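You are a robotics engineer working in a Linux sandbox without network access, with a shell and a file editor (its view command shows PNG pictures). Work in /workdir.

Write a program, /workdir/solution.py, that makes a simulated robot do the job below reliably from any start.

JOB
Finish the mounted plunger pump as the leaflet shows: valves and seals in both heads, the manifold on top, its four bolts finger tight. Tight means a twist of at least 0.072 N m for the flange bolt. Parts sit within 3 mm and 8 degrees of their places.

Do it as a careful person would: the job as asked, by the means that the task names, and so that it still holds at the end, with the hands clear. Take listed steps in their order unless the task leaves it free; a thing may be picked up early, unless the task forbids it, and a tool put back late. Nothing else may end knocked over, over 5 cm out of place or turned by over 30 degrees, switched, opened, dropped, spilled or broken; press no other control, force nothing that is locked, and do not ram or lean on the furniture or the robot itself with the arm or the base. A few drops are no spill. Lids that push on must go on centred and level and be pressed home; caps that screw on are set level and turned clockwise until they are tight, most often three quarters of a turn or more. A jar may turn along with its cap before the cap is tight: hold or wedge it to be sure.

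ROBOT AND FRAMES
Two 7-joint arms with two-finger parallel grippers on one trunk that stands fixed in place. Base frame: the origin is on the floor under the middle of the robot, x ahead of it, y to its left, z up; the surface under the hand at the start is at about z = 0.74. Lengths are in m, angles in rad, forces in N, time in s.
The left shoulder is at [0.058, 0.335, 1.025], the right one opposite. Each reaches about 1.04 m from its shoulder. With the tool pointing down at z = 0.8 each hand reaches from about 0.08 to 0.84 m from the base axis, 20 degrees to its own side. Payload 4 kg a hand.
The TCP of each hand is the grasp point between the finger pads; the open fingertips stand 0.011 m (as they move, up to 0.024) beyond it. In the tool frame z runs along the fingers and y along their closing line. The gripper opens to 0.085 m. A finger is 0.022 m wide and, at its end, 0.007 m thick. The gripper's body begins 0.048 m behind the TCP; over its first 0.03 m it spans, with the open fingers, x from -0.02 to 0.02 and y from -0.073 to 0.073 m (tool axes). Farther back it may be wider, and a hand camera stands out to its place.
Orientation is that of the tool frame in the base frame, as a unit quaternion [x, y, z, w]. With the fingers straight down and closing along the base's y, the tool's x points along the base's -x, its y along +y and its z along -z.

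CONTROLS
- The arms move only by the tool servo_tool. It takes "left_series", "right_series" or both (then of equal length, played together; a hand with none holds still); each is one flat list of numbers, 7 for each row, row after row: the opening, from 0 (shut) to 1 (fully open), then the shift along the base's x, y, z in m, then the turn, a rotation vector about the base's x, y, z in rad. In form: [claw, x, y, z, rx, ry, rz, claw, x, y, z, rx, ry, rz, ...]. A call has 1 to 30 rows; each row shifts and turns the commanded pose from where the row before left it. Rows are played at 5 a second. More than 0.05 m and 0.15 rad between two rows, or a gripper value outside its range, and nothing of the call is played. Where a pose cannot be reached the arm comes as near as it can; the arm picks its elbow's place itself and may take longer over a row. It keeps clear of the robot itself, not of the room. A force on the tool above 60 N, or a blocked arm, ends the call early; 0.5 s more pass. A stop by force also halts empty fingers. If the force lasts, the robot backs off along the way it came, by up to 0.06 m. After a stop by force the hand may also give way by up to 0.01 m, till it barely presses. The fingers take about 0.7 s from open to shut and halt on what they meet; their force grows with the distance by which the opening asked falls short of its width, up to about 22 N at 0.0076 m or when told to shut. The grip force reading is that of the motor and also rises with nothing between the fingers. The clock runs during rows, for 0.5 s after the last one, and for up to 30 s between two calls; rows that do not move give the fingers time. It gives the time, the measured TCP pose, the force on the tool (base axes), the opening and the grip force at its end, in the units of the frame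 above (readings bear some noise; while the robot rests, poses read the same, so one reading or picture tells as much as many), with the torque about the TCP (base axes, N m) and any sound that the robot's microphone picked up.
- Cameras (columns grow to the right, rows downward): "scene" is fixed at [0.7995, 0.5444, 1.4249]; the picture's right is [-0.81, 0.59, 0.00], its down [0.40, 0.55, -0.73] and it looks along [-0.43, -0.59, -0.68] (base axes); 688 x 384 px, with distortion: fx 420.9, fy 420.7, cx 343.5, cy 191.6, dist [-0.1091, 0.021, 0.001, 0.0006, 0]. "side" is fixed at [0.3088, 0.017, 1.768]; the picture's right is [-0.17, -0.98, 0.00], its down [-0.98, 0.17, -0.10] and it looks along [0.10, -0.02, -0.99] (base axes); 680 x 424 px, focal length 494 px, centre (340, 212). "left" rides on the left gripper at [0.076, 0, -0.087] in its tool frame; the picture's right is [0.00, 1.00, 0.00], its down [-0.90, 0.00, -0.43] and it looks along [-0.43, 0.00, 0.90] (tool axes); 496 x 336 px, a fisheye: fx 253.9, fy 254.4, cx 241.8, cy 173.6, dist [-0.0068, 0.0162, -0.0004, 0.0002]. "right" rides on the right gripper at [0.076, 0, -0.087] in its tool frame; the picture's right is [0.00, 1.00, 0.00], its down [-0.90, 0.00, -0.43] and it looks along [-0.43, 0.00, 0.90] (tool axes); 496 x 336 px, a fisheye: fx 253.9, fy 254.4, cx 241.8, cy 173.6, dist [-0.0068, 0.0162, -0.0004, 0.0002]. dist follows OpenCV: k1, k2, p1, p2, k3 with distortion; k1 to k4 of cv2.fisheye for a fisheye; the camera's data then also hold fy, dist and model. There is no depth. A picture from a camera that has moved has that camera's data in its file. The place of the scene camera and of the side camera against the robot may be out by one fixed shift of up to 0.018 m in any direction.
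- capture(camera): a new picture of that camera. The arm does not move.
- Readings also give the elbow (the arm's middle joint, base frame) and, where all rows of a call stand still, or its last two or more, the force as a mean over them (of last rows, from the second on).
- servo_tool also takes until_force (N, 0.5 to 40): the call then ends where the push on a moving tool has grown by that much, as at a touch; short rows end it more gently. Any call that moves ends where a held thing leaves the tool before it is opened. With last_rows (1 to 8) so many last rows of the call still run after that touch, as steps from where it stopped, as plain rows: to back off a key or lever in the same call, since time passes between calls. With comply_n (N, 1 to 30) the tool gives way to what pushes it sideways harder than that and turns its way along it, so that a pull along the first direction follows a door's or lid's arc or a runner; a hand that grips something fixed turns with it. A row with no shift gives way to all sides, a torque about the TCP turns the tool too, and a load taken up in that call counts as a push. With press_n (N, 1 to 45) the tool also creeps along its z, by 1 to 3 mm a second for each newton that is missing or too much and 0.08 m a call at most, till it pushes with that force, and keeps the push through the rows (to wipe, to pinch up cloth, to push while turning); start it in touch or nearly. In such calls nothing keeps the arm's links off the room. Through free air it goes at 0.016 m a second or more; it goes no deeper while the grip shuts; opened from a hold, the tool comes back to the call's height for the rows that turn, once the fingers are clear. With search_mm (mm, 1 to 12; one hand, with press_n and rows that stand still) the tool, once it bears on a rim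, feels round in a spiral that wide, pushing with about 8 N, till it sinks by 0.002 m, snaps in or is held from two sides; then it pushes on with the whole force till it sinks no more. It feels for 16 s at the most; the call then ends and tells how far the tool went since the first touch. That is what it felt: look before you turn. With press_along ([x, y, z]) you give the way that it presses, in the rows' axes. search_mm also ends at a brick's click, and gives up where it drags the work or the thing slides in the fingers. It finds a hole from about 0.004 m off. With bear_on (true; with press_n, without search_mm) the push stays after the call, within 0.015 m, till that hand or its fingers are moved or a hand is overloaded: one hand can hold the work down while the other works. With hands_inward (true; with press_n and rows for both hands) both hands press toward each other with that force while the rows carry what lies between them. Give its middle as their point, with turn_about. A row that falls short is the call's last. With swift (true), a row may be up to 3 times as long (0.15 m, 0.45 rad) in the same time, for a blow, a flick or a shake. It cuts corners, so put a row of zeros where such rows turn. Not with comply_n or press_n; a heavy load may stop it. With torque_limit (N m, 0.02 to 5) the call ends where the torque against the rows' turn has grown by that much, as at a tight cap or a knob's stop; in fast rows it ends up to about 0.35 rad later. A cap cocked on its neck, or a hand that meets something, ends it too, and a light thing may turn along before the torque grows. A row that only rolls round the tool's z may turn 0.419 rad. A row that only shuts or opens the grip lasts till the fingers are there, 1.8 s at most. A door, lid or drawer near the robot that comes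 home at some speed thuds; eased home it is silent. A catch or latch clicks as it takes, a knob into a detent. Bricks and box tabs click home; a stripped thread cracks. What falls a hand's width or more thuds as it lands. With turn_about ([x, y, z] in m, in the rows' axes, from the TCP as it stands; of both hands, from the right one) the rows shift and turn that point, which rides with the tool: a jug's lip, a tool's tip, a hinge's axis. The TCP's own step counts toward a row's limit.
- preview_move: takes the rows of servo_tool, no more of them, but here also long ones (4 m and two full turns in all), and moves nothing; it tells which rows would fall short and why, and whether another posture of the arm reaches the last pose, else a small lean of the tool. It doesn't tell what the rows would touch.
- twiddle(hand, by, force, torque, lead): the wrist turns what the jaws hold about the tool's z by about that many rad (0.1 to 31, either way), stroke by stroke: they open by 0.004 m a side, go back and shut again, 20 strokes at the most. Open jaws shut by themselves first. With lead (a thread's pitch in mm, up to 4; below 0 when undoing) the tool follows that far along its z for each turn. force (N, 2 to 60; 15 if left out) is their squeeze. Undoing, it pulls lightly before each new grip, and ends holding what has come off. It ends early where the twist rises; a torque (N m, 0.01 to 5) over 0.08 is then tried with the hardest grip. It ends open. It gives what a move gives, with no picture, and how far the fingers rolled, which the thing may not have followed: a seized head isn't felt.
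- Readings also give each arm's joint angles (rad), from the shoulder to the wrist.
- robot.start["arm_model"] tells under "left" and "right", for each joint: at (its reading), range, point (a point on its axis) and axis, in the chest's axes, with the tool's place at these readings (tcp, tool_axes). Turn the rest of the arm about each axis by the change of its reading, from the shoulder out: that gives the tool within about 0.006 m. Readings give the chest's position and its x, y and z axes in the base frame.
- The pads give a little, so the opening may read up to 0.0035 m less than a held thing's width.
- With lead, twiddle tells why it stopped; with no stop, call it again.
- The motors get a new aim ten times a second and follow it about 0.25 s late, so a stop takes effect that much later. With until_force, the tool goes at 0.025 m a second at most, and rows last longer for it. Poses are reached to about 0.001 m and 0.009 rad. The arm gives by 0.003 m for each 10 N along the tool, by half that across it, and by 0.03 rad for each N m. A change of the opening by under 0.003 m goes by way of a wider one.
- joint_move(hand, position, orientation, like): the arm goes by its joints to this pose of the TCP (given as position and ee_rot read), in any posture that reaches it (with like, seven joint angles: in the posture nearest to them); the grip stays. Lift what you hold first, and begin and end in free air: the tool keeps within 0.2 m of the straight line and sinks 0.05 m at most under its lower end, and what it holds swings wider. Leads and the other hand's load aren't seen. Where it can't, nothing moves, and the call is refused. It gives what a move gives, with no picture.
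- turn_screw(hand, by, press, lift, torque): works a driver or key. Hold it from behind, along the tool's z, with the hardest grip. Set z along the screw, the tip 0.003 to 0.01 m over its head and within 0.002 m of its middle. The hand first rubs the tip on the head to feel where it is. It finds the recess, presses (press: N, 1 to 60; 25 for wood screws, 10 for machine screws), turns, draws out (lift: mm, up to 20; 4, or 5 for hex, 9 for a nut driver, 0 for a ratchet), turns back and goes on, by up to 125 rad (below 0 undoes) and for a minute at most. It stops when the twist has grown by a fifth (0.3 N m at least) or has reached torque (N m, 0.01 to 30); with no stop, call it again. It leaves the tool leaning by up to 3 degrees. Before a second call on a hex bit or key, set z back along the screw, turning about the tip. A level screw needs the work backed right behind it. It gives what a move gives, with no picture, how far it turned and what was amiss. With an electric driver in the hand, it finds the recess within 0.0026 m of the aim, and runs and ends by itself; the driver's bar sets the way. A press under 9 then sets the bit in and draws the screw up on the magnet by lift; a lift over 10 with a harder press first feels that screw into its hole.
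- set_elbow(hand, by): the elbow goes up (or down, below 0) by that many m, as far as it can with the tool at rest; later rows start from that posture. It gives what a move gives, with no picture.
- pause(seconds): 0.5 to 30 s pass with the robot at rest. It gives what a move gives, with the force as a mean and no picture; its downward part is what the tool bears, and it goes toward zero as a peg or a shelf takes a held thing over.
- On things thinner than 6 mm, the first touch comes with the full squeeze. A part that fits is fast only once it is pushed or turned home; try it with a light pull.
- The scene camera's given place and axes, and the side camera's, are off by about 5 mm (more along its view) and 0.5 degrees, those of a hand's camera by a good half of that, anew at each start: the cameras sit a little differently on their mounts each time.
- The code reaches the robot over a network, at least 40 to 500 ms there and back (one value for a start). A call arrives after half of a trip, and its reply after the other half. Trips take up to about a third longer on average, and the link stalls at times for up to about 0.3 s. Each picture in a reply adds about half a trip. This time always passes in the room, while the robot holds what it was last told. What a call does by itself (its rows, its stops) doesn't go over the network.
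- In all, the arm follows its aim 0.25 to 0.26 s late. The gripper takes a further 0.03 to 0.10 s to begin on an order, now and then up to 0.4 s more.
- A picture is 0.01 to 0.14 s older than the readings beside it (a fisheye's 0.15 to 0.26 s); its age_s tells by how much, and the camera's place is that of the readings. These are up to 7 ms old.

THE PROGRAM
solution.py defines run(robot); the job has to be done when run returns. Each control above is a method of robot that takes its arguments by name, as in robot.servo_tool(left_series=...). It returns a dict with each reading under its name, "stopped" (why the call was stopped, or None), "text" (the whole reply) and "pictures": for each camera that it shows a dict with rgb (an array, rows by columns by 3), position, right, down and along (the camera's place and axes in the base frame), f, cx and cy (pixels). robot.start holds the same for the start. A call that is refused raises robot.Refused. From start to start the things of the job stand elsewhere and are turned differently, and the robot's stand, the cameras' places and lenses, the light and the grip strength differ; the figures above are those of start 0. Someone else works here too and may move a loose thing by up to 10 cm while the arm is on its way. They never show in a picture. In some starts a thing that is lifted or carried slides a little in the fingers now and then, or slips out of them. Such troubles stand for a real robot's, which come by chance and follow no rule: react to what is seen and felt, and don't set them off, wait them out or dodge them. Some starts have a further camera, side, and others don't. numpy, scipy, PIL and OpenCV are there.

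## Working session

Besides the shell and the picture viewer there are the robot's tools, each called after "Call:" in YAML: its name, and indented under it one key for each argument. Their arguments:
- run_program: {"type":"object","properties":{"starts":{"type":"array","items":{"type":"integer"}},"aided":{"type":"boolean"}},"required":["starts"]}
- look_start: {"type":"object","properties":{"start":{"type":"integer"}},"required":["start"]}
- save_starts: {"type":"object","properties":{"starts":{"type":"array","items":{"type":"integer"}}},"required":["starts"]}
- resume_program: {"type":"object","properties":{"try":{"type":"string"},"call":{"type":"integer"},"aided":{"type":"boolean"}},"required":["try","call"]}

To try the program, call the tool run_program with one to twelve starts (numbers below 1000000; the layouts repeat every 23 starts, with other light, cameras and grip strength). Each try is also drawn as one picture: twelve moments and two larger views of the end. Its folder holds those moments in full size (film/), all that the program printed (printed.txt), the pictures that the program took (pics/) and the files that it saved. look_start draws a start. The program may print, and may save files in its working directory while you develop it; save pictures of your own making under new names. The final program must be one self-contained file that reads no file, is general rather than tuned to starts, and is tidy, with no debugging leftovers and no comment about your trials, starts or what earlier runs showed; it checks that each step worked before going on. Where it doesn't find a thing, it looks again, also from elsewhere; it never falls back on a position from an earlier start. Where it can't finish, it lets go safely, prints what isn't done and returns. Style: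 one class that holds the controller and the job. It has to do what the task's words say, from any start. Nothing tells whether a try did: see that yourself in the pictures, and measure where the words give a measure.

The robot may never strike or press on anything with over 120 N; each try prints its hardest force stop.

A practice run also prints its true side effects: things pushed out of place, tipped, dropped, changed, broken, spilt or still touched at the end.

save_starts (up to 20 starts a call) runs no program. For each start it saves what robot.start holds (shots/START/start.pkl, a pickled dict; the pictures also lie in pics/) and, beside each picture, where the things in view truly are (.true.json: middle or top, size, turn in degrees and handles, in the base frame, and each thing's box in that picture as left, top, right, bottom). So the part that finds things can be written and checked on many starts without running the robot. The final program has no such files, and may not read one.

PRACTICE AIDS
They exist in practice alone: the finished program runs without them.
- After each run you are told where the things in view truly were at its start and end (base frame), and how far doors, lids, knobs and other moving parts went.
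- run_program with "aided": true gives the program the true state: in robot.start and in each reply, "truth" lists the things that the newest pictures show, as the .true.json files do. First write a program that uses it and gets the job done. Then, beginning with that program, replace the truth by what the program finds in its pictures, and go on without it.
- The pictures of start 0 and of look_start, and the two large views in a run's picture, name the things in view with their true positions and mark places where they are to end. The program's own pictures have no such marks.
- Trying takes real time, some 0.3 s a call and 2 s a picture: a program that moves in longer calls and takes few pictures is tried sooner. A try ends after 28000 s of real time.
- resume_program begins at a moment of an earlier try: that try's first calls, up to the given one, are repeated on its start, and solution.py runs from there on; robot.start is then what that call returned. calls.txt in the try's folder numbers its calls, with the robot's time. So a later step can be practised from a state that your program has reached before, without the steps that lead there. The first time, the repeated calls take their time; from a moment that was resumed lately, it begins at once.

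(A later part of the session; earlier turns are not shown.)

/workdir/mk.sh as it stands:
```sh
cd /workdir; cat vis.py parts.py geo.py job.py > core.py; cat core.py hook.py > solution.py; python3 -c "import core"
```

```bash
cd /workdir; sh mk.sh; cat hook.py; cat geo.py
```

```text
# ---- development harness (not part of the final program)
import pickle as _pk, time as _tm, traceback as _tb, builtins as _bi
_OUT=[]
def print(*a):
    _OUT.append(f'[{_Spy.now:7.1f}] '+' '.join(str(x) for x in a)); open('out.txt','w').write('\n'.join(_OUT)+'\n')
class _Spy:
    now=0
    def __init__(s,r):
        s._r=r;s.start={k:v for k,v in r.start.items() if k!='truth'};s.Refused=r.Refused;s.truth0=r.start.get('truth');s.truth=s.truth0
        s.log=[dict(n=0,name='start',args={},reply=s._slim(r.start))]
    def _slim(s,r):
        d={k:v for k,v in r.items() if k!='pictures'}
        d['pictures']={c:{k:v for k,v in p.items() if k!='rgb'} for c,p in (r.get('pictures') or {}).items()}
        d['text']='\n'.join(l for l in r.get('text','').split('\n') if not l.startswith(('left_','right_','chest','time_s','truth')))
        return d
    def __getattr__(s,name):
        f=getattr(s._r,name)
        def g(**k):
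            import inspect
            who='<'.join(x.function for x in inspect.stack(0)[1:7] if x.function not in('_call','call','run','<lambda>','<listcomp>'))
            try: r=f(**k)
            except Exception as e:
                s.log.append(dict(n=len(s.log),name=name,args=k,reply=None,who=who,err=str(e)));raise
            s.log.append(dict(n=len(s.log),name=name,args=k,reply=s._slim(r),who=who));_Spy.now=r.get('time_s',_Spy.now)
            s.truth=r.get('truth',s.truth)
            if len(s.log)%40==0: s.save()
            return {k:v for k,v in r.items() if k!='truth'}
        return g
    def save(s): _pk.dump(s.log,open('log.pkl','wb'))
_run=run
def run(robot):
    spy=_Spy(robot)
    try: _run(spy)
    except Exception: print(_tb.format_exc())
    finally:
        spy.save();_bi.print(_OUT[-1][-300:] if _OUT else '')


# ---------------------------------------------------------------- shapes and clearance

def box(x0, x1, y0, y1):
    return np.array([(x0, y0), (x1, y0), (x1, y1), (x0, y1)], float)


def disc(radius, x=0.0, y=0.0):
    return arc(radius, 20, (x, y))[:, :2]


def solid(outline, top, underside=-1.0):
    """An upright prism on a convex outline; its heights count from the pose of the thing that it belongs to."""
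    return Record(outline=outline, top=top, underside=underside)


def pump_solids():
    oval = cv2.convexHull(MANIFOLD_OUTLINE[:, :2].astype(np.float32))[:, 0]
    half = [(box(-0.063, 0.048, 0, 0.092), -0.073), (box(-0.037, 0.048, 0, 0.042), 0.005),
            (box(0.013, 0.048, 0, 0.050), 0.005), (box(-0.116, -0.076, 0, 0.030), 0.005),
            (box(-0.116, -0.076, 0, 0.038), -0.012), (box(-0.126, -0.116, 0, 0.045), 0.016),
            (box(-0.017, 0.017, 0, 0.088), -0.007), (box(-0.024, 0.024, 0, 0.088), -0.014),
            (box(0, 0.036, 0, 0.100), -0.05), (box(-0.016, 0.016, 0, 0.140), -0.015, -0.054),
            (box(-0.050, 0, 0.080, 0.106), -0.015, -0.045), (box(-0.028, 0.028, 0.134, 0.154), -0.014, -0.054),
            (oval + (0, HEAD_OFFSET), 0.0, -0.012)]
    gearbox = np.array([(-0.076, -0.040), (-0.076, 0.032), (-0.068, 0.048), (-0.037, 0.048),
                        (-0.037, -0.063), (-0.050, -0.063)])
    hose = [solid(disc(0.008, x, np.interp(x, [-0.090, -0.070, -0.045, -0.020], [-0.088, -0.104, -0.116, -0.120])),
                  -0.039, -0.056) for x in np.linspace(-0.090, -0.020, 12)]
    return ([solid(outline * (1, side), *heights) for outline, *heights in half for side in (1, -1)] + hose
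            + [solid(gearbox, 0.008), solid(disc(0.013, 0.023), 0.012), solid(disc(0.0115, *HOSE_END), -0.027, -0.049)])


def manifold_solids():
    oval = cv2.convexHull(MANIFOLD_OUTLINE[:, :2].astype(np.float32))[:, 0]
    return [solid(oval + (0, HEAD_OFFSET), 0.0), solid(oval - (0, HEAD_OFFSET), 0.0),
            solid(box(-0.008, 0.008, KNOB, 0.159), 0.0), solid(disc(0.017, 0, KNOB), 0.024)]


SOLIDS = {kind: [solid(disc(part.radius), 0.0, -part.height - 0.001)] for kind, part in PARTS.items()}
SOLIDS.update(
    pump=pump_solids(), manifold=manifold_solids(), block=[solid(box(-0.046, 0.046, -0.046, 0.046), 0.0)],
    dish=[solid(disc(0.005, *point), 0.0) for point in arc(0.081, 90)[:, :2]] + [solid(disc(0.081), -0.008)],
    leaflet=[solid(box(x - 0.003, 0.196 - x, -0.215, 0.215), 2.75 * (x + 0.004)) for x in np.arange(0, 0.096, 0.004)],
    trunk=[solid(box(-0.2, 0.16, -0.45, 0.45), 1.0)])
MAP_CORNER, MAP_STEP, MAP_SIZE = np.array([0.05, -0.9]), 0.001, (1050, 1800)
LOOSE_TOP = TABLE + 0.05
MARGINS = {0: 8.0, 2: 3.0, 4: 1.0, 7: 0.3, 11: 0.0}  # sideways room in mm, and the cost of having no more


def painted(background, patches):
    """A map of the table on which each patch, an outline with a value, covers those before it."""
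    values = np.full(MAP_SIZE, background, np.float32)
    for outline, value in patches:
        corners = np.rint(16 * (outline - MAP_CORNER)[:, ::-1] / MAP_STEP).astype(np.int32)
        cv2.fillConvexPoly(values, corners, float(value), shift=4)
    return values


def height_maps(things):
    """For each margin, the height of whatever stands within that margin of a point of the table.

    The maps for routes and their stops also keep above any place that a loose part could have been moved to.
    The map "under" tells up to which height there is room beneath what hangs over.
    """
    prisms = [solid(turned(part.outline, thing.pose[3]) + thing.pose[:2], thing.pose[2] + part.top,
                    thing.pose[2] + part.underside) for thing in things for part in SOLIDS[thing.kind]]
    heights = painted(TABLE, [(part.outline, part.top) for part in sorted(prisms, key=lambda part: part.top)])
    under = painted(2.0, [(part.outline, part.underside) for part in sorted(prisms, key=lambda part: -part.underside)])
    maps = {"under": cv2.erode(under, cv2.getStructuringElement(cv2.MORPH_ELLIPSE, (5, 5)))}
    for margin in range(max(MARGINS) + 1):
        if margin in MARGINS:
            maps[margin] = heights
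        heights = cv2.dilate(heights, cv2.getStructuringElement((cv2.MORPH_RECT, cv2.MORPH_CROSS)[margin % 2], (3, 3)))
    return {**maps, "route": np.maximum(maps[7], LOOSE_TOP), "stop": np.maximum(maps[11], LOOSE_TOP)}


def height_at(heights, points):
    index = np.clip(np.rint((points[..., :2] - MAP_CORNER) / MAP_STEP).astype(int), 0, np.subtract(MAP_SIZE, 1))
    return heights[index[..., 0], index[..., 1]]


def is_free(maps, points):
    """Whether all points lie above or beneath whatever stands there."""
    height = points[..., 2]
    beneath = (height > TABLE) & (height < height_at(maps["under"], points))
    return (beneath | (height > height_at(maps[2], points))).all()


@lru_cache
def side_points(kind, levels):
    """Points on the sides of an upright thing, in its own frame, at so many levels from its foot to its top."""
    rims = [(rim_points(part.outline, 0.008), height) for part in SOLIDS[kind]
            for height in np.linspace(-SIZES[kind].height, part.top, levels)]
    return np.vstack([np.c_[rim, np.full(len(rim), height)] for rim, height in rims])


def surface_points(thing):
    """Points on the sides of a thing where it stands, lifted just off the table."""
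    return turned(side_points(thing.kind, 4), thing.pose[3]) + thing.pose[:3] + (0, 0, 0.0005)


def hidden(heights, eyes, point):
    """Whether something stands between each eye and the point."""
    toward = eyes - point
    toward = toward / toward[..., 2:]
    line = point[..., None, :] + np.arange(0.004, 0.11, 0.006)[:, None] * toward[..., None, :]
    return (height_at(heights, line) > line[..., 2]).any(-1)


# ---------------------------------------------------------------- the arms
# A hand's pose is (x, y, z, yaw, tilt): the point between the fingertips, the turn about the vertical (not wrapped),
# and the lean about the closing line. At yaw 0 and tilt 0 the fingers point down and the camera is nearest the robot.

def tool_axes(pose):
    cy, sy, ct, st = np.cos(pose[..., 3]), np.sin(pose[..., 3]), np.cos(pose[..., 4]), np.sin(pose[..., 4])
    return np.stack([np.stack([-ct * cy, -ct * sy, -st], -1), np.stack([-sy, cy, 0 * cy], -1),
                     np.stack([st * cy, st * sy, -ct], -1)], -1)


def raised(pose, by):
    return pose + np.multiply.outer(by, (0, 0, 1, 0, 0))


def wrist_offset(hand, poses):
    return poses[..., :3] - (TIP + 0.3095) * tool_axes(poses)[..., 2] - SHOULDER[hand]


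def reach_slack(hand, poses):
    """How far (m) each pose lies within the arm's reach and away from the other, parked arm; below 0 it does not."""
    fingers, wrist = tool_axes(poses)[..., 2], wrist_offset(hand, poses)
    level, span = np.hypot(wrist[..., 0], wrist[..., 1]), np.linalg.norm(wrist, axis=-1)
    bearing = np.arctan2(wrist[..., 1], wrist[..., 0])
    roll = SIDE[hand] * (poses[..., 3] - bearing)
    pitch = np.arctan2(wrist[..., 2], level) - np.arccos(np.clip((span ** 2 - 0.0782) / (0.6288 * span), -1, 1))
    forearm = np.stack([np.cos(pitch) * np.cos(bearing), np.cos(pitch) * np.sin(bearing), np.sin(pitch)], -1)
    bend = np.arccos((forearm * fingers).sum(-1))
    across = np.minimum(SIDE[hand] * poses[..., 1], SIDE[hand] * (wrist[..., 1] + SHOULDER[hand][1]))
    return np.min([0.712 - span, level - 0.2, across + 0.27,
                   0.1 * (roll - 0.05), 0.1 * (5.55 - roll), 0.1 * (1.98 - bend)], 0)


def nearer_hand(point):
    return "left" if point[1] > 0 else "right"


def yaw_choices(hand, first, degrees):
    """Yaws so many degrees apart over all that the wrist may roll through."""
    yaws = wrapped(first) + np.radians(np.arange(-720, 721, degrees))
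    return yaws[(SIDE[hand] * yaws > -1.4) & (SIDE[hand] * yaws < 6.4)]


def rim_points(corners, spacing):
    """Points along the edges of a polygon."""
    return np.vstack([np.linspace(a, b, int(np.linalg.norm(b - a) / spacing) + 2)[1:]
                      for a, b in zip(corners, np.roll(corners, 1, 0))])


def slab_points(profile, x0, x1, spacing):
    """Points on the rim of a slab that has the profile (y, z) from x0 to x1."""
    rim = rim_points(np.array(profile, float), spacing)
    return np.vstack([np.c_[np.full(len(rim), x), rim] for x in np.linspace(x0, x1, int((x1 - x0) / spacing) + 2)])


@lru_cache
def gripper_points(opening):
    """Points on the gripper, its camera and the wrist, in tool axes from the point between the fingertips."""
    h = opening / 2
    finger = np.vstack([
        slab_points([(h, 0), (h + 0.0075, 0), (h + 0.008, -0.016), (h + 0.015, -0.022), (h + 0.022, -0.04),
                     (h, -0.04)], -0.011, 0.011, 0.007),
        slab_points([(h + 0.001, -0.039), (h + 0.014, -0.039), (0.022, -0.1), (0.007, -0.1)], -0.0198, 0.0198, 0.012),
        slab_points([(h + 0.014, -0.042), (h + 0.027, -0.045), (h + 0.031, -0.051), (0.065, -0.09), (0.065, -0.105),
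                     (0.03, -0.105)], -0.014, 0.014, 0.01)])
    wrist = [np.c_[disc(radius), np.full(20, z)] for z, radius in
             [(-0.102, 0.0375), (-0.13, 0.0375), *((z, 0.05) for z in np.arange(-0.16, -0.34, -0.03))]]
    return np.vstack([finger, finger * (1, -1, 1), *wrist,
                      slab_points(box(-0.03, 0.03, -0.102, -0.072), -0.02, 0.02, 0.015),
                      slab_points(box(-0.022, 0.022, -0.159, -0.094), 0.04, 0.115, 0.02)])


def body_points(poses, body):
    return body @ tool_axes(poses).swapaxes(-1, -2) + poses[:, None, :3]


def headroom(heights, poses, body):
    """For each pose, the least height of the body's points over what stands below them."""
    points = body_points(np.atleast_2d(poses), body)
    return (points[..., 2] - height_at(heights, points)).min(1)


def lift_needed(maps, poses, body):
    """How far each pose has to rise before the hand may travel sideways."""
    return np.maximum(0.012 - headroom(maps["stop"], poses, body), 0)


def pose_costs(hand, poses, body, load, maps):
    """Cost of working at each pose and leaving it upward with the load: tight spots and full stretch cost more."""
    costs = np.full(len(poses), np.inf)
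    ok = np.flatnonzero(reach_slack(hand, poses) > 0)
    ok = ok[headroom(maps[0], poses[ok], body[::9]) > 0.0004]
    for margin, cost in MARGINS.items():
        ok = ok[headroom(maps[margin], poses[ok], body) > 0.0004]
        costs[ok] = cost
    ok = np.flatnonzero(costs < np.inf)
    above = raised(poses[ok], lift_needed(maps, poses[ok], np.vstack([body, load])))
    slack = np.minimum(reach_slack(hand, poses[ok]), reach_slack(hand, above))
    costs[ok] += np.where(slack > 0, np.maximum(0.02 - slack, 0) * 50, np.inf)
    return costs


def between(stops, step, turn):
    """Poses along straight lines through the stops, no further apart than step and turn."""
    legs = []
    for start, end in zip(stops[:-1], stops[1:]):
        count = int(max(np.linalg.norm((end - start)[:3]) / step, np.linalg.norm((end - start)[3:]) / turn)) + 1
        legs.append(np.linspace(start, end, count + 1)[1:])
    return legs


def find_route(hand, start, goal, body, maps):
    """The shortest of a few ways from start to goal that stays in reach and clear of everything, or None."""
    def up_to(pose, height):
        steps = raised(pose, np.linspace(0, max(height - pose[2], 0), 12))
        return steps[max(np.cumprod(reach_slack(hand, steps) > 0.002).sum() - 1, 0)]

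    middle = (start[:2] + goal[:2]) / 2
    home = np.array([0.42, 0.2 * SIDE[hand]])
    spots = [point + share * (home - point) for point in (start[:2], middle, goal[:2]) for share in (0, 0.3, 0.6, 1)]
    routes = [[start, goal]]
    for height in TABLE + np.array([0.06, 0.10, 0.13, 0.16, 0.19, 0.23, 0.29]):
        first, last = up_to(start, height), up_to(goal, height)
        routes.append([start, first, last, goal])
        routes += [[start, first, np.r_[spot, height, start[3:]], np.r_[spot, height, goal[3:]], last, goal]
                   for spot in spots]
    routes.sort(key=lambda stops: np.linalg.norm(np.diff(stops, axis=0)[:, :3], axis=1).sum() + 0.02 * len(stops))
    allowance = min(reach_slack(hand, start), 0) - 0.001
    for stops in routes:
        path = np.vstack(between(stops, 0.012, 0.08))
        if (reach_slack(hand, path).min() > allowance and headroom(maps["route"], path[::4], body).min() > 0.006
                and headroom(maps["route"], path, body).min() > 0.006):
            return [stop for stop, before in zip(stops[1:], stops) if np.abs(stop - before).max() > 1e-6]
    return None


def look_poses(hand, point, maps, body, near, eyes, farther):
    """Free poses from which the hand's camera sees the point, best first.

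    Good ones are close, steep, little turned from the pose near, and well apart from the eyes that saw it before.
    """
    yaw, tilt, back, aside, distance = (values.ravel() for values in np.meshgrid(
        yaw_choices(hand, near[3], 20), (-0.25, 0, 0.25, 0.5),
        (-0.05, 0.15, 0.35), (-0.6, -0.3, 0, 0.3, 0.6), farther + np.array([0.15, 0.18, 0.21, 0.25, 0.3, 0.36])))
    poses = np.c_[np.zeros((len(yaw), 3)), yaw, tilt]
    axes = tool_axes(poses)
    ray = np.einsum("nij,nj->ni", axes, np.c_[-np.sin(back) * np.cos(aside), np.sin(aside), np.cos(back) * np.cos(aside)])
    eye = point - distance[:, None] * ray
    poses[:, :3] = eye - axes @ CAMERA
    costs = 10 * distance + 8 * (1 + ray[:, 2]) + 0.4 * np.abs(yaw - near[3]) + np.abs(tilt - near[4]) + 0.5 * aside ** 2
    for other in eyes:
        costs += 8 * np.maximum(0.5 - np.arccos(np.clip(ray @ (point - other) / np.linalg.norm(point - other), -1, 1)), 0)
    ok = np.flatnonzero((reach_slack(hand, poses) > 0.005) & (ray[:, 2] < -0.6))
    costs[ok] += 5 * hidden(maps[0], eye[ok], point) + 2 * hidden(maps[7], eye[ok], point + (0, 0, 0.002))
    ok = ok[np.argsort(costs[ok])]
    for begin in range(0, len(ok), 60):
        batch = poses[ok[begin:begin + 60]]
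        yield from batch[lift_needed(maps, batch, body) == 0]


# ---------------------------------------------------------------- grips
# A grip tells how a hand holds an upright thing: the hand's tilt, its turn against the thing, the offset of the
# fingertips from the thing's middle along the hand's heading, their depth below its top, and the opening to come with.

def grip_poses(top, grip, yaws):
    yaws = np.atleast_1d(yaws)
    return np.c_[top[0] + grip.offset * np.cos(yaws), top[1] + grip.offset * np.sin(yaws),
                 np.full(len(yaws), top[2] - grip.depth), yaws, np.full(len(yaws), grip.tilt)]


def load_points(kind, grip):
    """Points on the underside of a held thing, in tool axes from the point between the fingertips."""
    pose = grip_poses(np.zeros(3), grip, grip.turn)[0]
    return (side_points(kind, 1) - pose[:3]) @ tool_axes(pose)


def grips(kind, hands, degrees, gaps, holds):
    """Grips for each hand, tilt either way, gap beside the thing and hold (turn, offset, depth, cost), best first."""
    tilts = np.radians(sorted({side * angle for angle in degrees for side in (1, -1)}))
    return sorted((Record(hand=hand, tilt=tilt, turn=turn, offset=offset, depth=depth,
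                          opening=SIZES[kind].width + 2 * gap, cost=cost + 5 * abs(tilt) + 150 * (0.007 - gap))
                   for hand, tilt, gap, (turn, offset, depth, cost) in product(hands, tilts, gaps, holds)),
                  key=lambda grip: grip.cost)


def tube_holds(spots, weight):
    """Holds across the manifold's tube at these distances from its point of balance."""
    return [(side * np.pi / 2, side * (MANIFOLD.balance + spot), MANIFOLD.depth, weight * abs(spot))
            for side in (1, -1) for spot in spots]


def carrying_grips(kind, hands):
    if kind == "manifold":
        return grips(kind, hands, (0, 8, 15, 22), (0.007, 0.004), tube_holds((0, 0.012, -0.008), 60))
    depth = SIZES[kind].depth
    holds = [(np.pi / 2, offset, deep, 200 * abs(offset) + 300 * (depth - deep))
             for offset in (0, 0.005, -0.005) for deep in {depth, min(depth, 0.006)}]
    return grips(kind, hands, (0, 8, 15, 22, 30, 38, 45), (0.007, 0.004), holds)


def sliding_grips(kind, hands):
    if kind == "manifold":
        return grips(kind, hands, (0, 15, 30), (0.007,), tube_holds((0, 0.025, -0.02, 0.05, -0.045, 0.075, 0.1), 20))
    holds = [(0.0, offset, SIZES[kind].height - 0.0115, 200 * abs(offset)) for offset in (0, 0.003, -0.003)]
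    return grips(kind, hands, (0, 30, 45, 60), (0.005, 0.003), holds)


def pick_poses(thing, grip, maps):
    """Poses at which the grip can be taken, and their costs."""
    square = thing.pose[3] + grip.turn
    poses = grip_poses(thing.pose, grip, yaw_choices(grip.hand, square, SIZES[thing.kind].step))
    costs = pose_costs(grip.hand, poses, gripper_points(grip.opening), load_points(thing.kind, grip), maps)
    if thing.kind == "bolt":
        costs += 4 * np.abs(wrapped(poses[:, 3] - square, np.pi / 3))
    if thing.kind == "manifold":
        sides = surface_points(thing)
        costs += min((cost for margin, cost in MARGINS.items()
                      if margin and height_at(maps[margin], sides).max() < TABLE + 0.001), default=np.inf)
    return poses, costs


def seat_poses(seat, grip, maps):
    """Poses at which the held thing is in its seat, or as deep as the fingertips allow, and their costs."""
    size = SIZES[seat.kind]
    poses = grip_poses(seat.pose, grip, yaw_choices(grip.hand, seat.pose[3] + grip.turn, max(size.step, 10)))
    poses[:, 2] = np.maximum(poses[:, 2], seat.floor + 0.001 + 0.011 * abs(np.sin(grip.tilt)))
    return poses, pose_costs(grip.hand, poses, gripper_points(size.width + 0.006), load_points(seat.kind, grip), maps)


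def effort(start, poses):
    """Cost of the way from start to each of the poses."""
    return 0.1 * np.abs(poses[:, 3] - start[3]) + np.linalg.norm(poses[:, :3] - start[:3], axis=1)


def plan_carry(thing, seat, maps, hands):
    """The cheapest grip with which one of the hands takes the thing to the seat, with the pose to take it at."""
    best = Record(cost=np.inf, thing=thing)
    for grip in carrying_grips(thing.kind, hands):
        if grip.cost >= best.cost:
            break
        picks, costs = pick_poses(thing, grip, maps)
        if costs.min() == np.inf:
            continue
        seats, seat_costs = seat_poses(seat, grip, maps)
        costs += grip.cost + effort(hands[grip.hand], picks)
        costs += (seat_costs + 0.1 * np.abs(seats[:, 3] - picks[:, 3:4])).min(1)
        if costs.min() < best.cost:
            pose = picks[costs.argmin()]
            best = Record(cost=costs.min(), thing=thing, grip=grip, entry=pose, pose=pose)
    return best


def free_shifts(thing, maps, hands):
    """Ways to slide a thing over the table to where it is easily gripped: cost, direction and shift, best first."""
    shifts, sides, easiest = [], surface_points(thing), carrying_grips(thing.kind, hands)[:4]
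    for length, direction in product((0.025, 0.04, 0.06, 0.08), np.radians(np.arange(0, 360, 7.5))):
        shift = turned([length, 0, 0], direction)
        swept = sides + np.arange(0.004, length + 0.004, 0.004)[:, None, None] * shift / length
        if swept[..., 0].min() > min(TABLE_EDGE, sides[:, 0].min()) and is_free(maps, swept):
            moved = Record(kind=thing.kind, pose=thing.pose + np.r_[shift, 0])
            shifts.append((min(pick_poses(moved, grip, maps)[1].min() for grip in easiest) + 20 * length, direction, shift))
    return sorted(shifts, key=lambda shift: shift[0])


def plan_slide(thing, maps, hands):
    """The cheapest way to slide a thing out of a tight spot.

    The hand comes down on the manifold and draws it aside; it reaches for a valve along the table and draws it back.
    """
    best, choices = Record(cost=np.inf), sliding_grips(thing.kind, hands)
    for later, direction, shift in free_shifts(thing, maps, hands):
        for grip in choices:
            if later + grip.cost >= best.cost:
                break
            across = thing.kind == "manifold"
            yaws = yaw_choices(grip.hand, *((thing.pose[3] + grip.turn, 360) if across else (direction, 180)))
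            poses, body = grip_poses(thing.pose, grip, yaws), gripper_points(grip.opening)
            ends = poses + np.r_[shift, 0, 0]
            entries = poses if across else ends
            costs = np.maximum(*(pose_costs(grip.hand, at, body, body[:0], maps) for at in (entries, ends)))
            costs += later + grip.cost + effort(hands[grip.hand], poses)
            for cost, entry, pose, end in zip(costs, entries, poses, ends):
                path = np.linspace(pose, end, 20)
                if (cost < best.cost and reach_slack(grip.hand, path).min() > 0
                        and is_free(maps, body_points(path, body))):
                    best = Record(cost=cost, thing=thing, grip=grip, entry=pose if across else entry, pose=pose, shift=shift)
    return best


def plan_touch(point, opening, maps, hands):
    """The hand and the upright pose in which its fingertips rest on a point."""
    best = Record(cost=np.inf)
    for hand, start in hands.items():
        poses = grip_poses(point, Record(offset=0.0, depth=-0.001, tilt=0.0), yaw_choices(hand, start[3], 10))
        body = gripper_points(opening)
        costs = pose_costs(hand, poses, body, body[:0], maps) + effort(start, poses)
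        if costs.min() < best.cost:
            best = Record(cost=costs.min(), hand=hand, pose=raised(poses[costs.argmin()], -0.001))
    return best


def plan_strokes(bolt, maps):
    """The hand, the pose to begin each stroke at, and the stroke (whole flats, clockwise) for turning a bolt."""
    best = Record(cost=np.inf)
    for hand in SIDE:
        square = bolt.pose[3] + np.pi / 2
        yaws = yaw_choices(hand, square, 10)
        poses = grip_poses(bolt.pose, Record(offset=0.0, depth=0.0065, tilt=0.0), yaws)
        costs = pose_costs(hand, poses, gripper_points(PARTS["bolt"].width + 0.009), np.zeros((0, 3)), maps)
        for first, flats in product(np.flatnonzero(np.abs(wrapped(yaws - square, np.pi / 3)) < 0.01), (3, 2, 1)):
            if first >= 6 * flats:
                cost = costs[first - 6 * flats:first + 1].max() + 3 / flats + abs(bolt.pose[1] - SHOULDER[hand][1])
                cost += 0.02 * abs(yaws[first])
                if cost < best.cost:
                    best = Record(cost=cost, hand=hand, pose=poses[first], stroke=flats * np.pi / 3)
    return best


def is_seated(pose, seat):
    """Whether a part at that pose lies well within what its seat allows."""
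    swing = HEAD_OFFSET * abs(wrapped(pose[3] - seat.pose[3])) if seat.kind == "manifold" else 0
    return np.linalg.norm((pose - seat.pose)[:2]) + swing < 0.0028 and abs(pose[2] - seat.pose[2]) < 0.0018
```

Call:
run_program:
  starts: [232,238,241,244,247,248,249,233,237,240,242,245]
  aided: true

```text
start 232: the program ran to its end; ended at 348 s after 158 calls; force stops 0; side effects: port seal is still touched; picture: runs/015_start232/film.png
truly, at the start (base frame, m): blue suction valve middle [0.628, 0.112, 0.75], turned -169.0 degrees; white delivery valve middle [0.508, 0.217, 0.75], turned -25.0 degrees; black port seal middle [0.672, 0.246, 0.753], turned -101.0 degrees; blue suction valve middle [0.525, 0.015, 0.75], turned 45.0 degrees; white delivery valve middle [0.551, 0.083, 0.75], turned -24.0 degrees; black port seal middle [0.68, 0.291, 0.753], turned -101.0 degrees; delivery manifold middle [0.408, -0.111, 0.764], turned 80.0 degrees; flange bolt middle [0.724, -0.328, 0.761], turned 110.0 degrees; flange bolt middle [0.593, -0.234, 0.761], turned 152.0 degrees; flange bolt middle [0.627, -0.234, 0.761], turned -97.0 degrees; flange bolt middle [0.411, -0.321, 0.761], turned 61.0 degrees; drilled bolt block middle [0.555, -0.35, 0.754], turned -90.0 degrees; red valve dish middle [0.637, 0.276, 0.746], turned -101.0 degrees
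truly, at the end (base frame, m): blue suction valve middle [0.625, 0.071, 0.803], turned -162.0 degrees; white delivery valve middle [0.626, 0.071, 0.822], turned 20.0 degrees; black port seal middle [0.626, -0.171, 0.823], turned 116.0 degrees; blue suction valve middle [0.625, -0.171, 0.803], turned 35.0 degrees; white delivery valve middle [0.625, -0.171, 0.822], turned -22.0 degrees; black port seal middle [0.626, 0.071, 0.825], turned -103.0 degrees; delivery manifold middle [0.408, -0.111, 0.764], turned 80.0 degrees; flange bolt middle [0.724, -0.328, 0.761], turned 110.0 degrees; flange bolt middle [0.593, -0.234, 0.761], turned 152.0 degrees; flange bolt middle [0.627, -0.234, 0.761], turned -97.0 degrees; flange bolt middle [0.411, -0.321, 0.761], turned 61.0 degrees; red valve dish middle [0.636, 0.276, 0.746], turned -101.0 degrees; pump leaflet middle [0.874, -0.015, 0.873], turned -85.0 degrees; drilled bolt block middle [0.555, -0.35, 0.754], turned -90.0 degrees
    ~~~~~~~~~~~^^^^^^
  File "solution.py", line 1239, in insert
    print('#search', ((self.pose(self.active) - goal) * 1000).round(1), r['stopped'][28:90])
                                                                        ~~~~~~~~~~~~^^^^^^^
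TypeError: 'NoneType' object is not subscriptable

start 238: the program ran to its end; ended at 473 s after 241 calls; force stops 0; side effects: none; picture: runs/015_start238/film.png
truly, at the start (base frame, m): blue suction valve middle [0.609, 0.42, 0.75], turned 60.0 degrees; white delivery valve middle [0.506, 0.215, 0.753], turned 166.0 degrees; black port seal middle [0.541, 0.263, 0.753], turned -87.0 degrees; blue suction valve middle [0.632, 0.196, 0.75], turned 59.0 degrees; white delivery valve middle [0.434, 0.133, 0.75], turned 55.0 degrees; black port seal middle [0.539, 0.309, 0.753], turned -87.0 degrees; delivery manifold middle [0.349, -0.048, 0.764], turned 87.0 degrees; flange bolt middle [0.581, -0.244, 0.761], turned -68.0 degrees; flange bolt middle [0.546, -0.154, 0.761], turned 13.0 degrees; flange bolt middle [0.627, -0.087, 0.761], turned 120.0 degrees; flange bolt middle [0.701, -0.311, 0.761], turned 4.0 degrees; red valve dish middle [0.5, 0.284, 0.746], turned -87.0 degrees; drilled bolt block middle [0.505, -0.3, 0.754], turned -90.0 degrees
truly, at the end (base frame, m): white delivery valve middle [0.575, -0.121, 0.822], turned 165.0 degrees; black port seal middle [0.575, -0.121, 0.823], turned -90.0 degrees; blue suction valve middle [0.575, 0.121, 0.803], turned 56.0 degrees; white delivery valve middle [0.575, 0.121, 0.822], turned 55.0 degrees; black port seal middle [0.575, 0.122, 0.823], turned -82.0 degrees; delivery manifold middle [0.574, -0.017, 0.845], turned -90.0 degrees; flange bolt middle [0.548, -0.121, 0.841], turned -62.0 degrees; flange bolt middle [0.602, -0.121, 0.841], turned 11.0 degrees; flange bolt middle [0.627, -0.087, 0.761], turned 120.0 degrees; flange bolt middle [0.701, -0.311, 0.761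], turned 4.0 degrees; drilled bolt block middle [0.505, -0.299, 0.754], turned -89.0 degrees; red valve dish middle [0.5, 0.284, 0.746], turned -87.0 degrees
[  470.2] Not finished: the right hand did not arrive (stopped in row 4 (right hand): the held thing left the tool; the commanded pose is now the measured one).

start 241: the program ran to its end; ended at 516 s after 267 calls; force stops 0; side effects: none; picture: runs/015_start241/film.png
truly, at the start (base frame, m): blue suction valve middle [0.301, 0.28, 0.75], turned 38.0 degrees; white delivery valve middle [0.405, 0.249, 0.753], turned 46.0 degrees; black port seal middle [0.485, 0.167, 0.753], turned -90.0 degrees; blue suction valve middle [0.281, 0.055, 0.75], turned 92.0 degrees; white delivery valve middle [0.63, 0.285, 0.75], turned -9.0 degrees; black port seal middle [0.485, 0.213, 0.753], turned -90.0 degrees; delivery manifold middle [0.355, -0.104, 0.764], turned -92.0 degrees; flange bolt middle [0.352, -0.417, 0.761], turned 109.0 degrees; flange bolt middle [0.414, -0.305, 0.761], turned 160.0 degrees; flange bolt middle [0.576, -0.224, 0.761], turned 93.0 degrees; flange bolt middle [0.463, -0.312, 0.761], turned 105.0 degrees; pump leaflet middle [0.753, -0.076, 0.873], turned -81.0 degrees; drilled bolt block middle [0.455, -0.4, 0.754], turned -90.0 degrees; red valve dish middle [0.445, 0.19, 0.746], turned -90.0 degrees
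truly, at the end (base frame, m): blue suction valve middle [0.525, 0.021, 0.803], turned 48.0 degrees; white delivery valve middle [0.525, -0.221, 0.822], turned 47.0 degrees; black port seal middle [0.526, -0.221, 0.823], turned -93.0 degrees; blue suction valve middle [0.525, -0.221, 0.803], turned 92.0 degrees; white delivery valve middle [0.525, 0.021, 0.822], turned -9.0 degrees; black port seal middle [0.526, 0.021, 0.823], turned -87.0 degrees; delivery manifold middle [0.525, -0.117, 0.845], turned -90.0 degrees; flange bolt middle [0.498, -0.221, 0.841], turned 108.0 degrees; flange bolt middle [0.552, -0.221, 0.841], turned 171.0 degrees; flange bolt middle [0.498, 0.021, 0.841], turned 99.0 degrees; flange bolt middle [0.552, 0.021, 0.841], turned 109.0 degrees; drilled bolt block middle [0.455, -0.4, 0.754], turned -90.0 degrees; red valve dish middle [0.445, 0.19, 0.746], turned -90.0 degrees
[  512.2] Not finished: the right hand did not arrive (stopped in row 4 (right hand): the held thing left the tool; the commanded pose is now the measured one).

start 244: the program ran to its end; ended at 557 s after 249 calls; force stops 0; side effects: none; picture: runs/015_start244/film.png
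truly, at the start (base frame, m): blue suction valve middle [0.404, 0.152, 0.75], turned -95.0 degrees; white delivery valve middle [0.757, 0.314, 0.75], turned -154.0 degrees; black port seal middle [0.513, 0.341, 0.753], turned -104.0 degrees; blue suction valve middle [0.716, 0.21, 0.75], turned 106.0 degrees; white delivery valve middle [0.612, 0.252, 0.75], turned -33.0 degrees; black port seal middle [0.524, 0.386, 0.753], turned -104.0 degrees; delivery manifold middle [0.568, -0.085, 0.764], turned -171.0 degrees; flange bolt middle [0.476, -0.216, 0.761], turned -45.0 degrees; flange bolt middle [0.75, -0.207, 0.761], turned 17.0 degrees; flange bolt middle [0.456, -0.325, 0.761], turned -129.0 degrees; flange bolt middle [0.462, -0.277, 0.761], turned 4.0 degrees; red valve dish middle [0.48, 0.373, 0.746], turned -104.0 degrees; drilled bolt block middle [0.555, -0.25, 0.754], turned -90.0 degrees
truly, at the end (base frame, m): blue suction valve middle [0.625, -0.071, 0.803], turned -92.0 degrees; white delivery valve middle [0.626, 0.169, 0.826], turned -145.0 degrees; black port seal middle [0.611, -0.106, 0.742], turned 72.0 degrees; blue suction valve middle [0.625, 0.171, 0.803], turned 89.0 degrees; white delivery valve middle [0.613, -0.109, 0.751], turned -114.0 degrees; black port seal middle [0.626, 0.169, 0.826], turned -112.0 degrees; delivery manifold middle [0.665, -0.053, 0.77], turned -123.0 degrees; flange bolt middle [0.476, -0.216, 0.761], turned -45.0 degrees; flange bolt middle [0.75, -0.207, 0.761], turned 17.0 degrees; flange bolt middle [0.617, -0.126, 0.745], turned -62.0 degrees; flange bolt middle [0.462, -0.277, 0.761], turned 4.0 degrees; red valve dish middle [0.48, 0.373, 0.746], turned -104.0 degrees; drilled bolt block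 middle [0.555, -0.253, 0.754], turned -91.0 degrees
[  553.5] Not finished: the right hand did not arrive (stopped in row 11 (right hand): the held thing left the tool; the commanded pose is now the measured one).

start 247: the program ran to its end; ended at 481 s after 251 calls; force stops 0; side effects: none; picture: runs/015_start247/film.png
truly, at the start (base frame, m): blue suction valve middle [0.686, 0.252, 0.75], turned -103.0 degrees; white delivery valve middle [0.385, 0.399, 0.75], turned -83.0 degrees; black port seal middle [0.602, 0.365, 0.753], turned -81.0 degrees; blue suction valve middle [0.472, 0.503, 0.75], turned 1.0 degrees; white delivery valve middle [0.523, 0.439, 0.753], turned -123.0 degrees; black port seal middle [0.595, 0.41, 0.753], turned -81.0 degrees; delivery manifold middle [0.468, 0.095, 0.764], turned 119.0 degrees; flange bolt middle [0.463, -0.105, 0.761], turned 84.0 degrees; flange bolt middle [0.571, -0.114, 0.761], turned -95.0 degrees; flange bolt middle [0.679, 0.013, 0.761], turned -156.0 degrees; flange bolt middle [0.578, -0.318, 0.761], turned 60.0 degrees; drilled bolt block middle [0.555, -0.2, 0.754], turned -90.0 degrees; red valve dish middle [0.559, 0.381, 0.746], turned -81.0 degrees
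truly, at the end (base frame, m): blue suction valve middle [0.625, 0.221, 0.803], turned -93.0 degrees; white delivery valve middle [0.623, 0.221, 0.825], turned -72.0 degrees; black port seal middle [0.622, 0.221, 0.827], turned -73.0 degrees; delivery manifold middle [0.624, 0.082, 0.847], turned -90.0 degrees; flange bolt middle [0.463, -0.105, 0.761], turned 84.0 degrees; flange bolt middle [0.571, -0.114, 0.761], turned -95.0 degrees; flange bolt middle [0.598, -0.021, 0.841], turned -165.0 degrees; flange bolt middle [0.652, -0.021, 0.841], turned 60.0 degrees; red valve dish middle [0.559, 0.382, 0.746], turned -81.0 degrees; drilled bolt block middle [0.555, -0.2, 0.754], turned -90.0 degrees
[  477.6] Not finished: the right hand did not arrive (stopped in row 7 (right hand): the held thing left the tool; the commanded pose is now the measured one).

start 248: the program ran to its end; ended at 437 s after 224 calls; force stops 0; side effects: none; picture: runs/015_start248/film.png
truly, at the start (base frame, m): blue suction valve middle [0.366, 0.229, 0.75], turned -160.0 degrees; white delivery valve middle [0.494, 0.116, 0.75], turned -32.0 degrees; black port seal middle [0.518, 0.222, 0.753], turned -110.0 degrees; blue suction valve middle [0.626, 0.191, 0.75], turned -71.0 degrees; white delivery valve middle [0.758, 0.299, 0.75], turned 157.0 degrees; black port seal middle [0.534, 0.265, 0.753], turned -110.0 degrees; delivery manifold middle [0.408, -0.117, 0.764], turned -87.0 degrees; flange bolt middle [0.656, -0.251, 0.761], turned 31.0 degrees; flange bolt middle [0.529, -0.175, 0.761], turned 77.0 degrees; flange bolt middle [0.488, -0.477, 0.761], turned -123.0 degrees; flange bolt middle [0.619, -0.225, 0.761], turned 151.0 degrees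; red valve dish middle [0.488, 0.257, 0.746], turned -110.0 degrees; drilled bolt block middle [0.555, -0.35, 0.754], turned -90.0 degrees
truly, at the end (base frame, m): blue suction valve middle [0.625, -0.171, 0.803], turned -163.0 degrees; white delivery valve middle [0.625, -0.171, 0.822], turned -32.0 degrees; black port seal middle [0.625, -0.171, 0.823], turned -104.0 degrees; blue suction valve middle [0.625, 0.071, 0.803], turned -80.0 degrees; white delivery valve middle [0.625, 0.071, 0.822], turned 151.0 degrees; black port seal middle [0.625, 0.071, 0.823], turned -111.0 degrees; delivery manifold middle [0.626, -0.067, 0.845], turned -90.0 degrees; flange bolt middle [0.656, -0.251, 0.761], turned 31.0 degrees; flange bolt middle [0.529, -0.175, 0.761], turned 77.0 degrees; flange bolt middle [0.652, -0.171, 0.841], turned -101.0 degrees; flange bolt middle [0.579, -0.325, 0.767], turned 150.0 degrees; drilled bolt block middle [0.555, -0.35, 0.754], turned -90.0 degrees; red valve dish middle [0.488, 0.257, 0.746], turned -110.0 degrees
[  433.1] Not finished: the right hand did not arrive (stopped in row 6 (right hand): the held thing left the tool; the commanded pose is now the measured one).

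start 249: the program ran to its end; ended at 455 s after 238 calls; force stops 0; side effects: flange bolt is still touched; picture: runs/015_start249/film.png
truly, at the start (base frame, m): blue suction valve middle [0.312, 0.271, 0.75], turned -122.0 degrees; white delivery valve middle [0.571, 0.438, 0.75], turned -59.0 degrees; black port seal middle [0.506, 0.237, 0.753], turned -96.0 degrees; blue suction valve middle [0.646, 0.224, 0.75], turned -158.0 degrees; white delivery valve middle [0.343, 0.344, 0.75], turned -50.0 degrees; black port seal middle [0.511, 0.283, 0.753], turned -96.0 degrees; delivery manifold middle [0.403, -0.243, 0.764], turned -89.0 degrees; flange bolt middle [0.532, -0.427, 0.761], turned 66.0 degrees; flange bolt middle [0.578, -0.172, 0.761], turned 130.0 degrees; flange bolt middle [0.63, -0.21, 0.761], turned 72.0 degrees; flange bolt middle [0.624, -0.154, 0.761], turned -49.0 degrees; red valve dish middle [0.469, 0.264, 0.746], turned -96.0 degrees; drilled bolt block middle [0.505, -0.3, 0.754], turned -90.0 degrees; pump leaflet middle [0.781, -0.096, 0.873], turned -91.0 degrees
truly, at the end (base frame, m): blue suction valve middle [0.575, -0.12, 0.803], turned -119.0 degrees; white delivery valve middle [0.575, -0.121, 0.822], turned -21.0 degrees; black port seal middle [0.575, -0.121, 0.823], turned -81.0 degrees; white delivery valve middle [0.574, 0.121, 0.823], turned -19.0 degrees; black port seal middle [0.574, 0.121, 0.823], turned -93.0 degrees; delivery manifold middle [0.575, -0.018, 0.845], turned -90.0 degrees; flange bolt middle [0.602, -0.121, 0.841], turned 59.0 degrees; flange bolt middle [0.548, -0.121, 0.841], turned 130.0 degrees; flange bolt middle [0.63, -0.21, 0.761], turned 72.0 degrees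; flange bolt middle [0.624, -0.154, 0.761], turned -49.0 degrees; drilled bolt block middle [0.505, -0.298, 0.754], turned -89.0 degrees; pump leaflet middle [0.781, -0.096, 0.873], turned -91.0 degrees; red valve dish middle [0.469, 0.264, 0.746], turned -96.0 degrees
    ~~~~~~~~~~~^^^^^^
  File "solution.py", line 1239, in insert
    print('#search', ((self.pose(self.active) - goal) * 1000).round(1), r['stopped'][28:90])
                                                                        ~~~~~~~~~~~~^^^^^^^
TypeError: 'NoneType' object is not subscriptable

start 233: the program ran to its end; ended at 509 s after 262 calls; force stops 0; side effects: none; picture: runs/015_start233/film.png
truly, at the start (base frame, m): blue suction valve middle [0.274, 0.634, 0.75], turned -33.0 degrees; white delivery valve middle [0.267, 0.559, 0.75], turned -122.0 degrees; black port seal middle [0.487, 0.632, 0.753], turned -87.0 degrees; blue suction valve middle [0.519, 0.524, 0.75], turned 0.0 degrees; white delivery valve middle [0.616, 0.597, 0.75], turned 105.0 degrees; black port seal middle [0.485, 0.677, 0.753], turned -87.0 degrees; delivery manifold middle [0.344, 0.33, 0.764], turned -103.0 degrees; flange bolt middle [0.371, 0.019, 0.761], turned -166.0 degrees; flange bolt middle [0.602, 0.041, 0.761], turned -55.0 degrees; flange bolt middle [0.566, 0.136, 0.761], turned 158.0 degrees; flange bolt middle [0.467, 0.215, 0.761], turned 124.0 degrees; drilled bolt block middle [0.455, 0.05, 0.754], turned -90.0 degrees; red valve dish middle [0.446, 0.653, 0.746], turned -87.0 degrees; pump leaflet middle [0.776, 0.455, 0.873], turned -93.0 degrees
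truly, at the end (base frame, m): blue suction valve middle [0.525, 0.229, 0.803], turned -20.0 degrees; white delivery valve middle [0.525, 0.471, 0.822], turned -122.0 degrees; black port seal middle [0.525, 0.229, 0.823], turned -84.0 degrees; blue suction valve middle [0.525, 0.471, 0.803], turned 1.0 degrees; white delivery valve middle [0.525, 0.229, 0.822], turned 130.0 degrees; black port seal middle [0.525, 0.471, 0.823], turned -90.0 degrees; delivery manifold middle [0.525, 0.332, 0.845], turned -90.0 degrees; flange bolt middle [0.371, 0.019, 0.761], turned -166.0 degrees; flange bolt middle [0.552, 0.229, 0.841], turned -47.0 degrees; flange bolt middle [0.498, 0.229, 0.841], turned 159.0 degrees; flange bolt middle [0.467, 0.215, 0.761], turned 124.0 degrees; red valve dish middle [0.446, 0.652, 0.746], turned -87.0 degrees
[  505.9] Not finished: the left hand did not arrive (stopped in row 6 (left hand): the held thing left the tool; the commanded pose is now the measured one).

start 237: the program ran to its end; ended at 389 s after 208 calls; force stops 0; side effects: none; picture: runs/015_start237/film.png
truly, at the start (base frame, m): blue suction valve middle [0.545, 0.405, 0.75], turned -56.0 degrees; white delivery valve middle [0.514, 0.15, 0.75], turned 47.0 degrees; black port seal middle [0.595, 0.269, 0.753], turned -94.0 degrees; blue suction valve middle [0.584, 0.152, 0.75], turned -62.0 degrees; white delivery valve middle [0.52, 0.096, 0.75], turned 133.0 degrees; black port seal middle [0.598, 0.315, 0.753], turned -94.0 degrees; delivery manifold middle [0.393, 0.02, 0.764], turned -91.0 degrees; flange bolt middle [0.524, -0.116, 0.761], turned 42.0 degrees; flange bolt middle [0.471, -0.361, 0.761], turned -110.0 degrees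; flange bolt middle [0.472, -0.041, 0.761], turned 123.0 degrees; flange bolt middle [0.522, -0.169, 0.761], turned -132.0 degrees; drilled bolt block middle [0.555, -0.3, 0.754], turned -90.0 degrees; red valve dish middle [0.556, 0.295, 0.746], turned -94.0 degrees
truly, at the end (base frame, m): blue suction valve middle [0.625, -0.121, 0.803], turned -3.0 degrees; white delivery valve middle [0.625, -0.121, 0.822], turned 47.0 degrees; black port seal middle [0.626, -0.12, 0.823], turned -82.0 degrees; blue suction valve middle [0.625, 0.121, 0.803], turned -68.0 degrees; white delivery valve middle [0.625, 0.121, 0.822], turned 133.0 degrees; black port seal middle [0.625, 0.121, 0.823], turned -94.0 degrees; delivery manifold middle [0.625, -0.018, 0.845], turned -90.0 degrees; flange bolt middle [0.524, -0.116, 0.761], turned 42.0 degrees; flange bolt middle [0.652, -0.121, 0.841], turned -110.0 degrees; flange bolt middle [0.472, -0.041, 0.761], turned 123.0 degrees; flange bolt middle [0.522, -0.169, 0.761], turned -132.0 degrees; drilled bolt block middle [0.555, -0.3, 0.754], turned -90.0 degrees; red valve dish middle [0.556, 0.295, 0.746], turned -94.0 degrees
[  385.5] Not finished: the right hand did not arrive (stopped in row 6 (right hand): the held thing left the tool; the commanded pose is now the measured one).

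start 240: the program ran to its end; ended at 434 s after 217 calls; force stops 0; side effects: none; picture: runs/015_start240/film.png
truly, at the start (base frame, m): blue suction valve middle [0.319, 0.158, 0.75], turned -133.0 degrees; white delivery valve middle [0.325, 0.011, 0.75], turned -147.0 degrees; black port seal middle [0.55, 0.229, 0.753], turned -68.0 degrees; blue suction valve middle [0.506, 0.201, 0.754], turned -32.0 degrees; white delivery valve middle [0.673, 0.111, 0.75], turned -60.0 degrees; black port seal middle [0.533, 0.272, 0.753], turned -68.0 degrees; delivery manifold middle [0.423, -0.092, 0.764], turned -99.0 degrees; flange bolt middle [0.39, -0.341, 0.761], turned -118.0 degrees; flange bolt middle [0.322, -0.236, 0.761], turned -110.0 degrees; flange bolt middle [0.566, -0.264, 0.761], turned 19.0 degrees; flange bolt middle [0.43, -0.322, 0.761], turned -164.0 degrees; red valve dish middle [0.505, 0.236, 0.746], turned -68.0 degrees; drilled bolt block middle [0.505, -0.35, 0.754], turned -90.0 degrees
truly, at the end (base frame, m): blue suction valve middle [0.575, -0.171, 0.803], turned -132.0 degrees; white delivery valve middle [0.575, -0.171, 0.822], turned -143.0 degrees; black port seal middle [0.575, -0.172, 0.823], turned -67.0 degrees; white delivery valve middle [0.575, 0.071, 0.822], turned -46.0 degrees; black port seal middle [0.575, 0.07, 0.823], turned -64.0 degrees; delivery manifold middle [0.574, -0.068, 0.845], turned -90.0 degrees; flange bolt middle [0.39, -0.341, 0.761], turned -118.0 degrees; flange bolt middle [0.602, -0.171, 0.841], turned -110.0 degrees; flange bolt middle [0.566, -0.264, 0.761], turned 19.0 degrees; flange bolt middle [0.43, -0.322, 0.761], turned -164.0 degrees; drilled bolt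 block middle [0.505, -0.35, 0.754], turned -90.0 degrees; red valve dish middle [0.505, 0.236, 0.746], turned -68.0 degrees
[  430.8] Not finished: the right hand did not arrive (stopped in row 3 (right hand): the held thing left the tool; the commanded pose is now the measured one).

start 242: the program ran to its end; ended at 299 s after 158 calls; force stops 0; side effects: port seal is still touched; picture: runs/015_start242/film.png
truly, at the start (base frame, m): blue suction valve middle [0.562, 0.127, 0.75], turned 1.0 degrees; white delivery valve middle [0.375, 0.249, 0.75], turned -103.0 degrees; black port seal middle [0.64, 0.304, 0.753], turned -79.0 degrees; blue suction valve middle [0.609, 0.284, 0.754], turned -171.0 degrees; white delivery valve middle [0.555, 0.19, 0.75], turned 111.0 degrees; black port seal middle [0.631, 0.349, 0.753], turned -79.0 degrees; delivery manifold middle [0.391, 0.033, 0.764], turned 95.0 degrees; flange bolt middle [0.689, -0.167, 0.761], turned -158.0 degrees; flange bolt middle [0.532, -0.193, 0.761], turned 80.0 degrees; flange bolt middle [0.372, -0.201, 0.761], turned 67.0 degrees; flange bolt middle [0.601, -0.176, 0.761], turned 74.0 degrees; red valve dish middle [0.596, 0.319, 0.746], turned -79.0 degrees; drilled bolt block middle [0.555, -0.3, 0.754], turned -90.0 degrees; pump leaflet middle [0.844, 0.114, 0.873], turned -87.0 degrees
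truly, at the end (base frame, m): blue suction valve middle [0.625, 0.121, 0.803], turned -5.0 degrees; white delivery valve middle [0.625, -0.121, 0.822], turned -104.0 degrees; black port seal middle [0.625, -0.121, 0.823], turned -82.0 degrees; blue suction valve middle [0.625, -0.121, 0.803], turned 132.0 degrees; white delivery valve middle [0.625, 0.121, 0.823], turned 149.0 degrees; black port seal middle [0.626, 0.122, 0.825], turned -76.0 degrees; delivery manifold middle [0.391, 0.033, 0.764], turned 95.0 degrees; flange bolt middle [0.689, -0.167, 0.761], turned -158.0 degrees; flange bolt middle [0.532, -0.193, 0.761], turned 80.0 degrees; flange bolt middle [0.372, -0.201, 0.761], turned 67.0 degrees; flange bolt middle [0.601, -0.176, 0.761], turned 74.0 degrees; pump leaflet middle [0.844, 0.114, 0.873], turned -87.0 degrees; red valve dish middle [0.596, 0.319, 0.746], turned -79.0 degrees; drilled bolt block middle [0.555, -0.3, 0.754], turned -90.0 degrees
    ~~~~~~~~~~~^^^^^^
  File "solution.py", line 1239, in insert
    print('#search', ((self.pose(self.active) - goal) * 1000).round(1), r['stopped'][28:90])
                                                                        ~~~~~~~~~~~~^^^^^^^
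TypeError: 'NoneType' object is not subscriptable

start 245: the program ran to its end; ended at 755 s after 359 calls; force stops 0; side effects: flange bolt on the floor; picture: runs/015_start245/film.png
truly, at the start (base frame, m): blue suction valve middle [0.724, 0.351, 0.75], turned 65.0 degrees; white delivery valve middle [0.585, 0.25, 0.75], turned 94.0 degrees; black port seal middle [0.532, 0.343, 0.753], turned -94.0 degrees; blue suction valve middle [0.548, 0.496, 0.75], turned -76.0 degrees; white delivery valve middle [0.633, 0.304, 0.75], turned 76.0 degrees; black port seal middle [0.536, 0.389, 0.753], turned -94.0 degrees; delivery manifold middle [0.422, 0.081, 0.764], turned 96.0 degrees; flange bolt middle [0.661, -0.123, 0.761], turned 67.0 degrees; flange bolt middle [0.601, -0.086, 0.761], turned -52.0 degrees; flange bolt middle [0.57, -0.052, 0.761], turned -6.0 degrees; flange bolt middle [0.484, -0.161, 0.761], turned -6.0 degrees; red valve dish middle [0.494, 0.369, 0.746], turned -94.0 degrees
truly, at the end (base frame, m): blue suction valve middle [0.625, 0.221, 0.803], turned 71.0 degrees; white delivery valve middle [0.625, 0.221, 0.822], turned 99.0 degrees; black port seal middle [0.624, -0.021, 0.823], turned -97.0 degrees; blue suction valve middle [0.625, -0.021, 0.803], turned -90.0 degrees; white delivery valve middle [0.625, -0.021, 0.822], turned 78.0 degrees; black port seal middle [0.625, 0.22, 0.823], turned -98.0 degrees; delivery manifold middle [0.625, 0.082, 0.845], turned -90.0 degrees; flange bolt middle [0.652, -0.021, 0.841], turned 71.0 degrees; flange bolt middle [0.601, -0.086, 0.761], turned -52.0 degrees; flange bolt middle [0.57, -0.052, 0.761], turned -6.0 degrees; flange bolt middle [0.238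, -0.603, 0.021], turned 154.0 degrees; pump leaflet middle [0.863, 0.043, 0.873], turned -97.0 degrees; drilled bolt block middle [0.555, -0.2, 0.754], turned -90.0 degrees; red valve dish middle [0.493, 0.369, 0.746], turned -94.0 degrees
[  754.6] The hand is not clear: the right hand did not arrive (stopped in row 8 (right hand): the held thing left the tool; the commanded pose is now the measured one).
```

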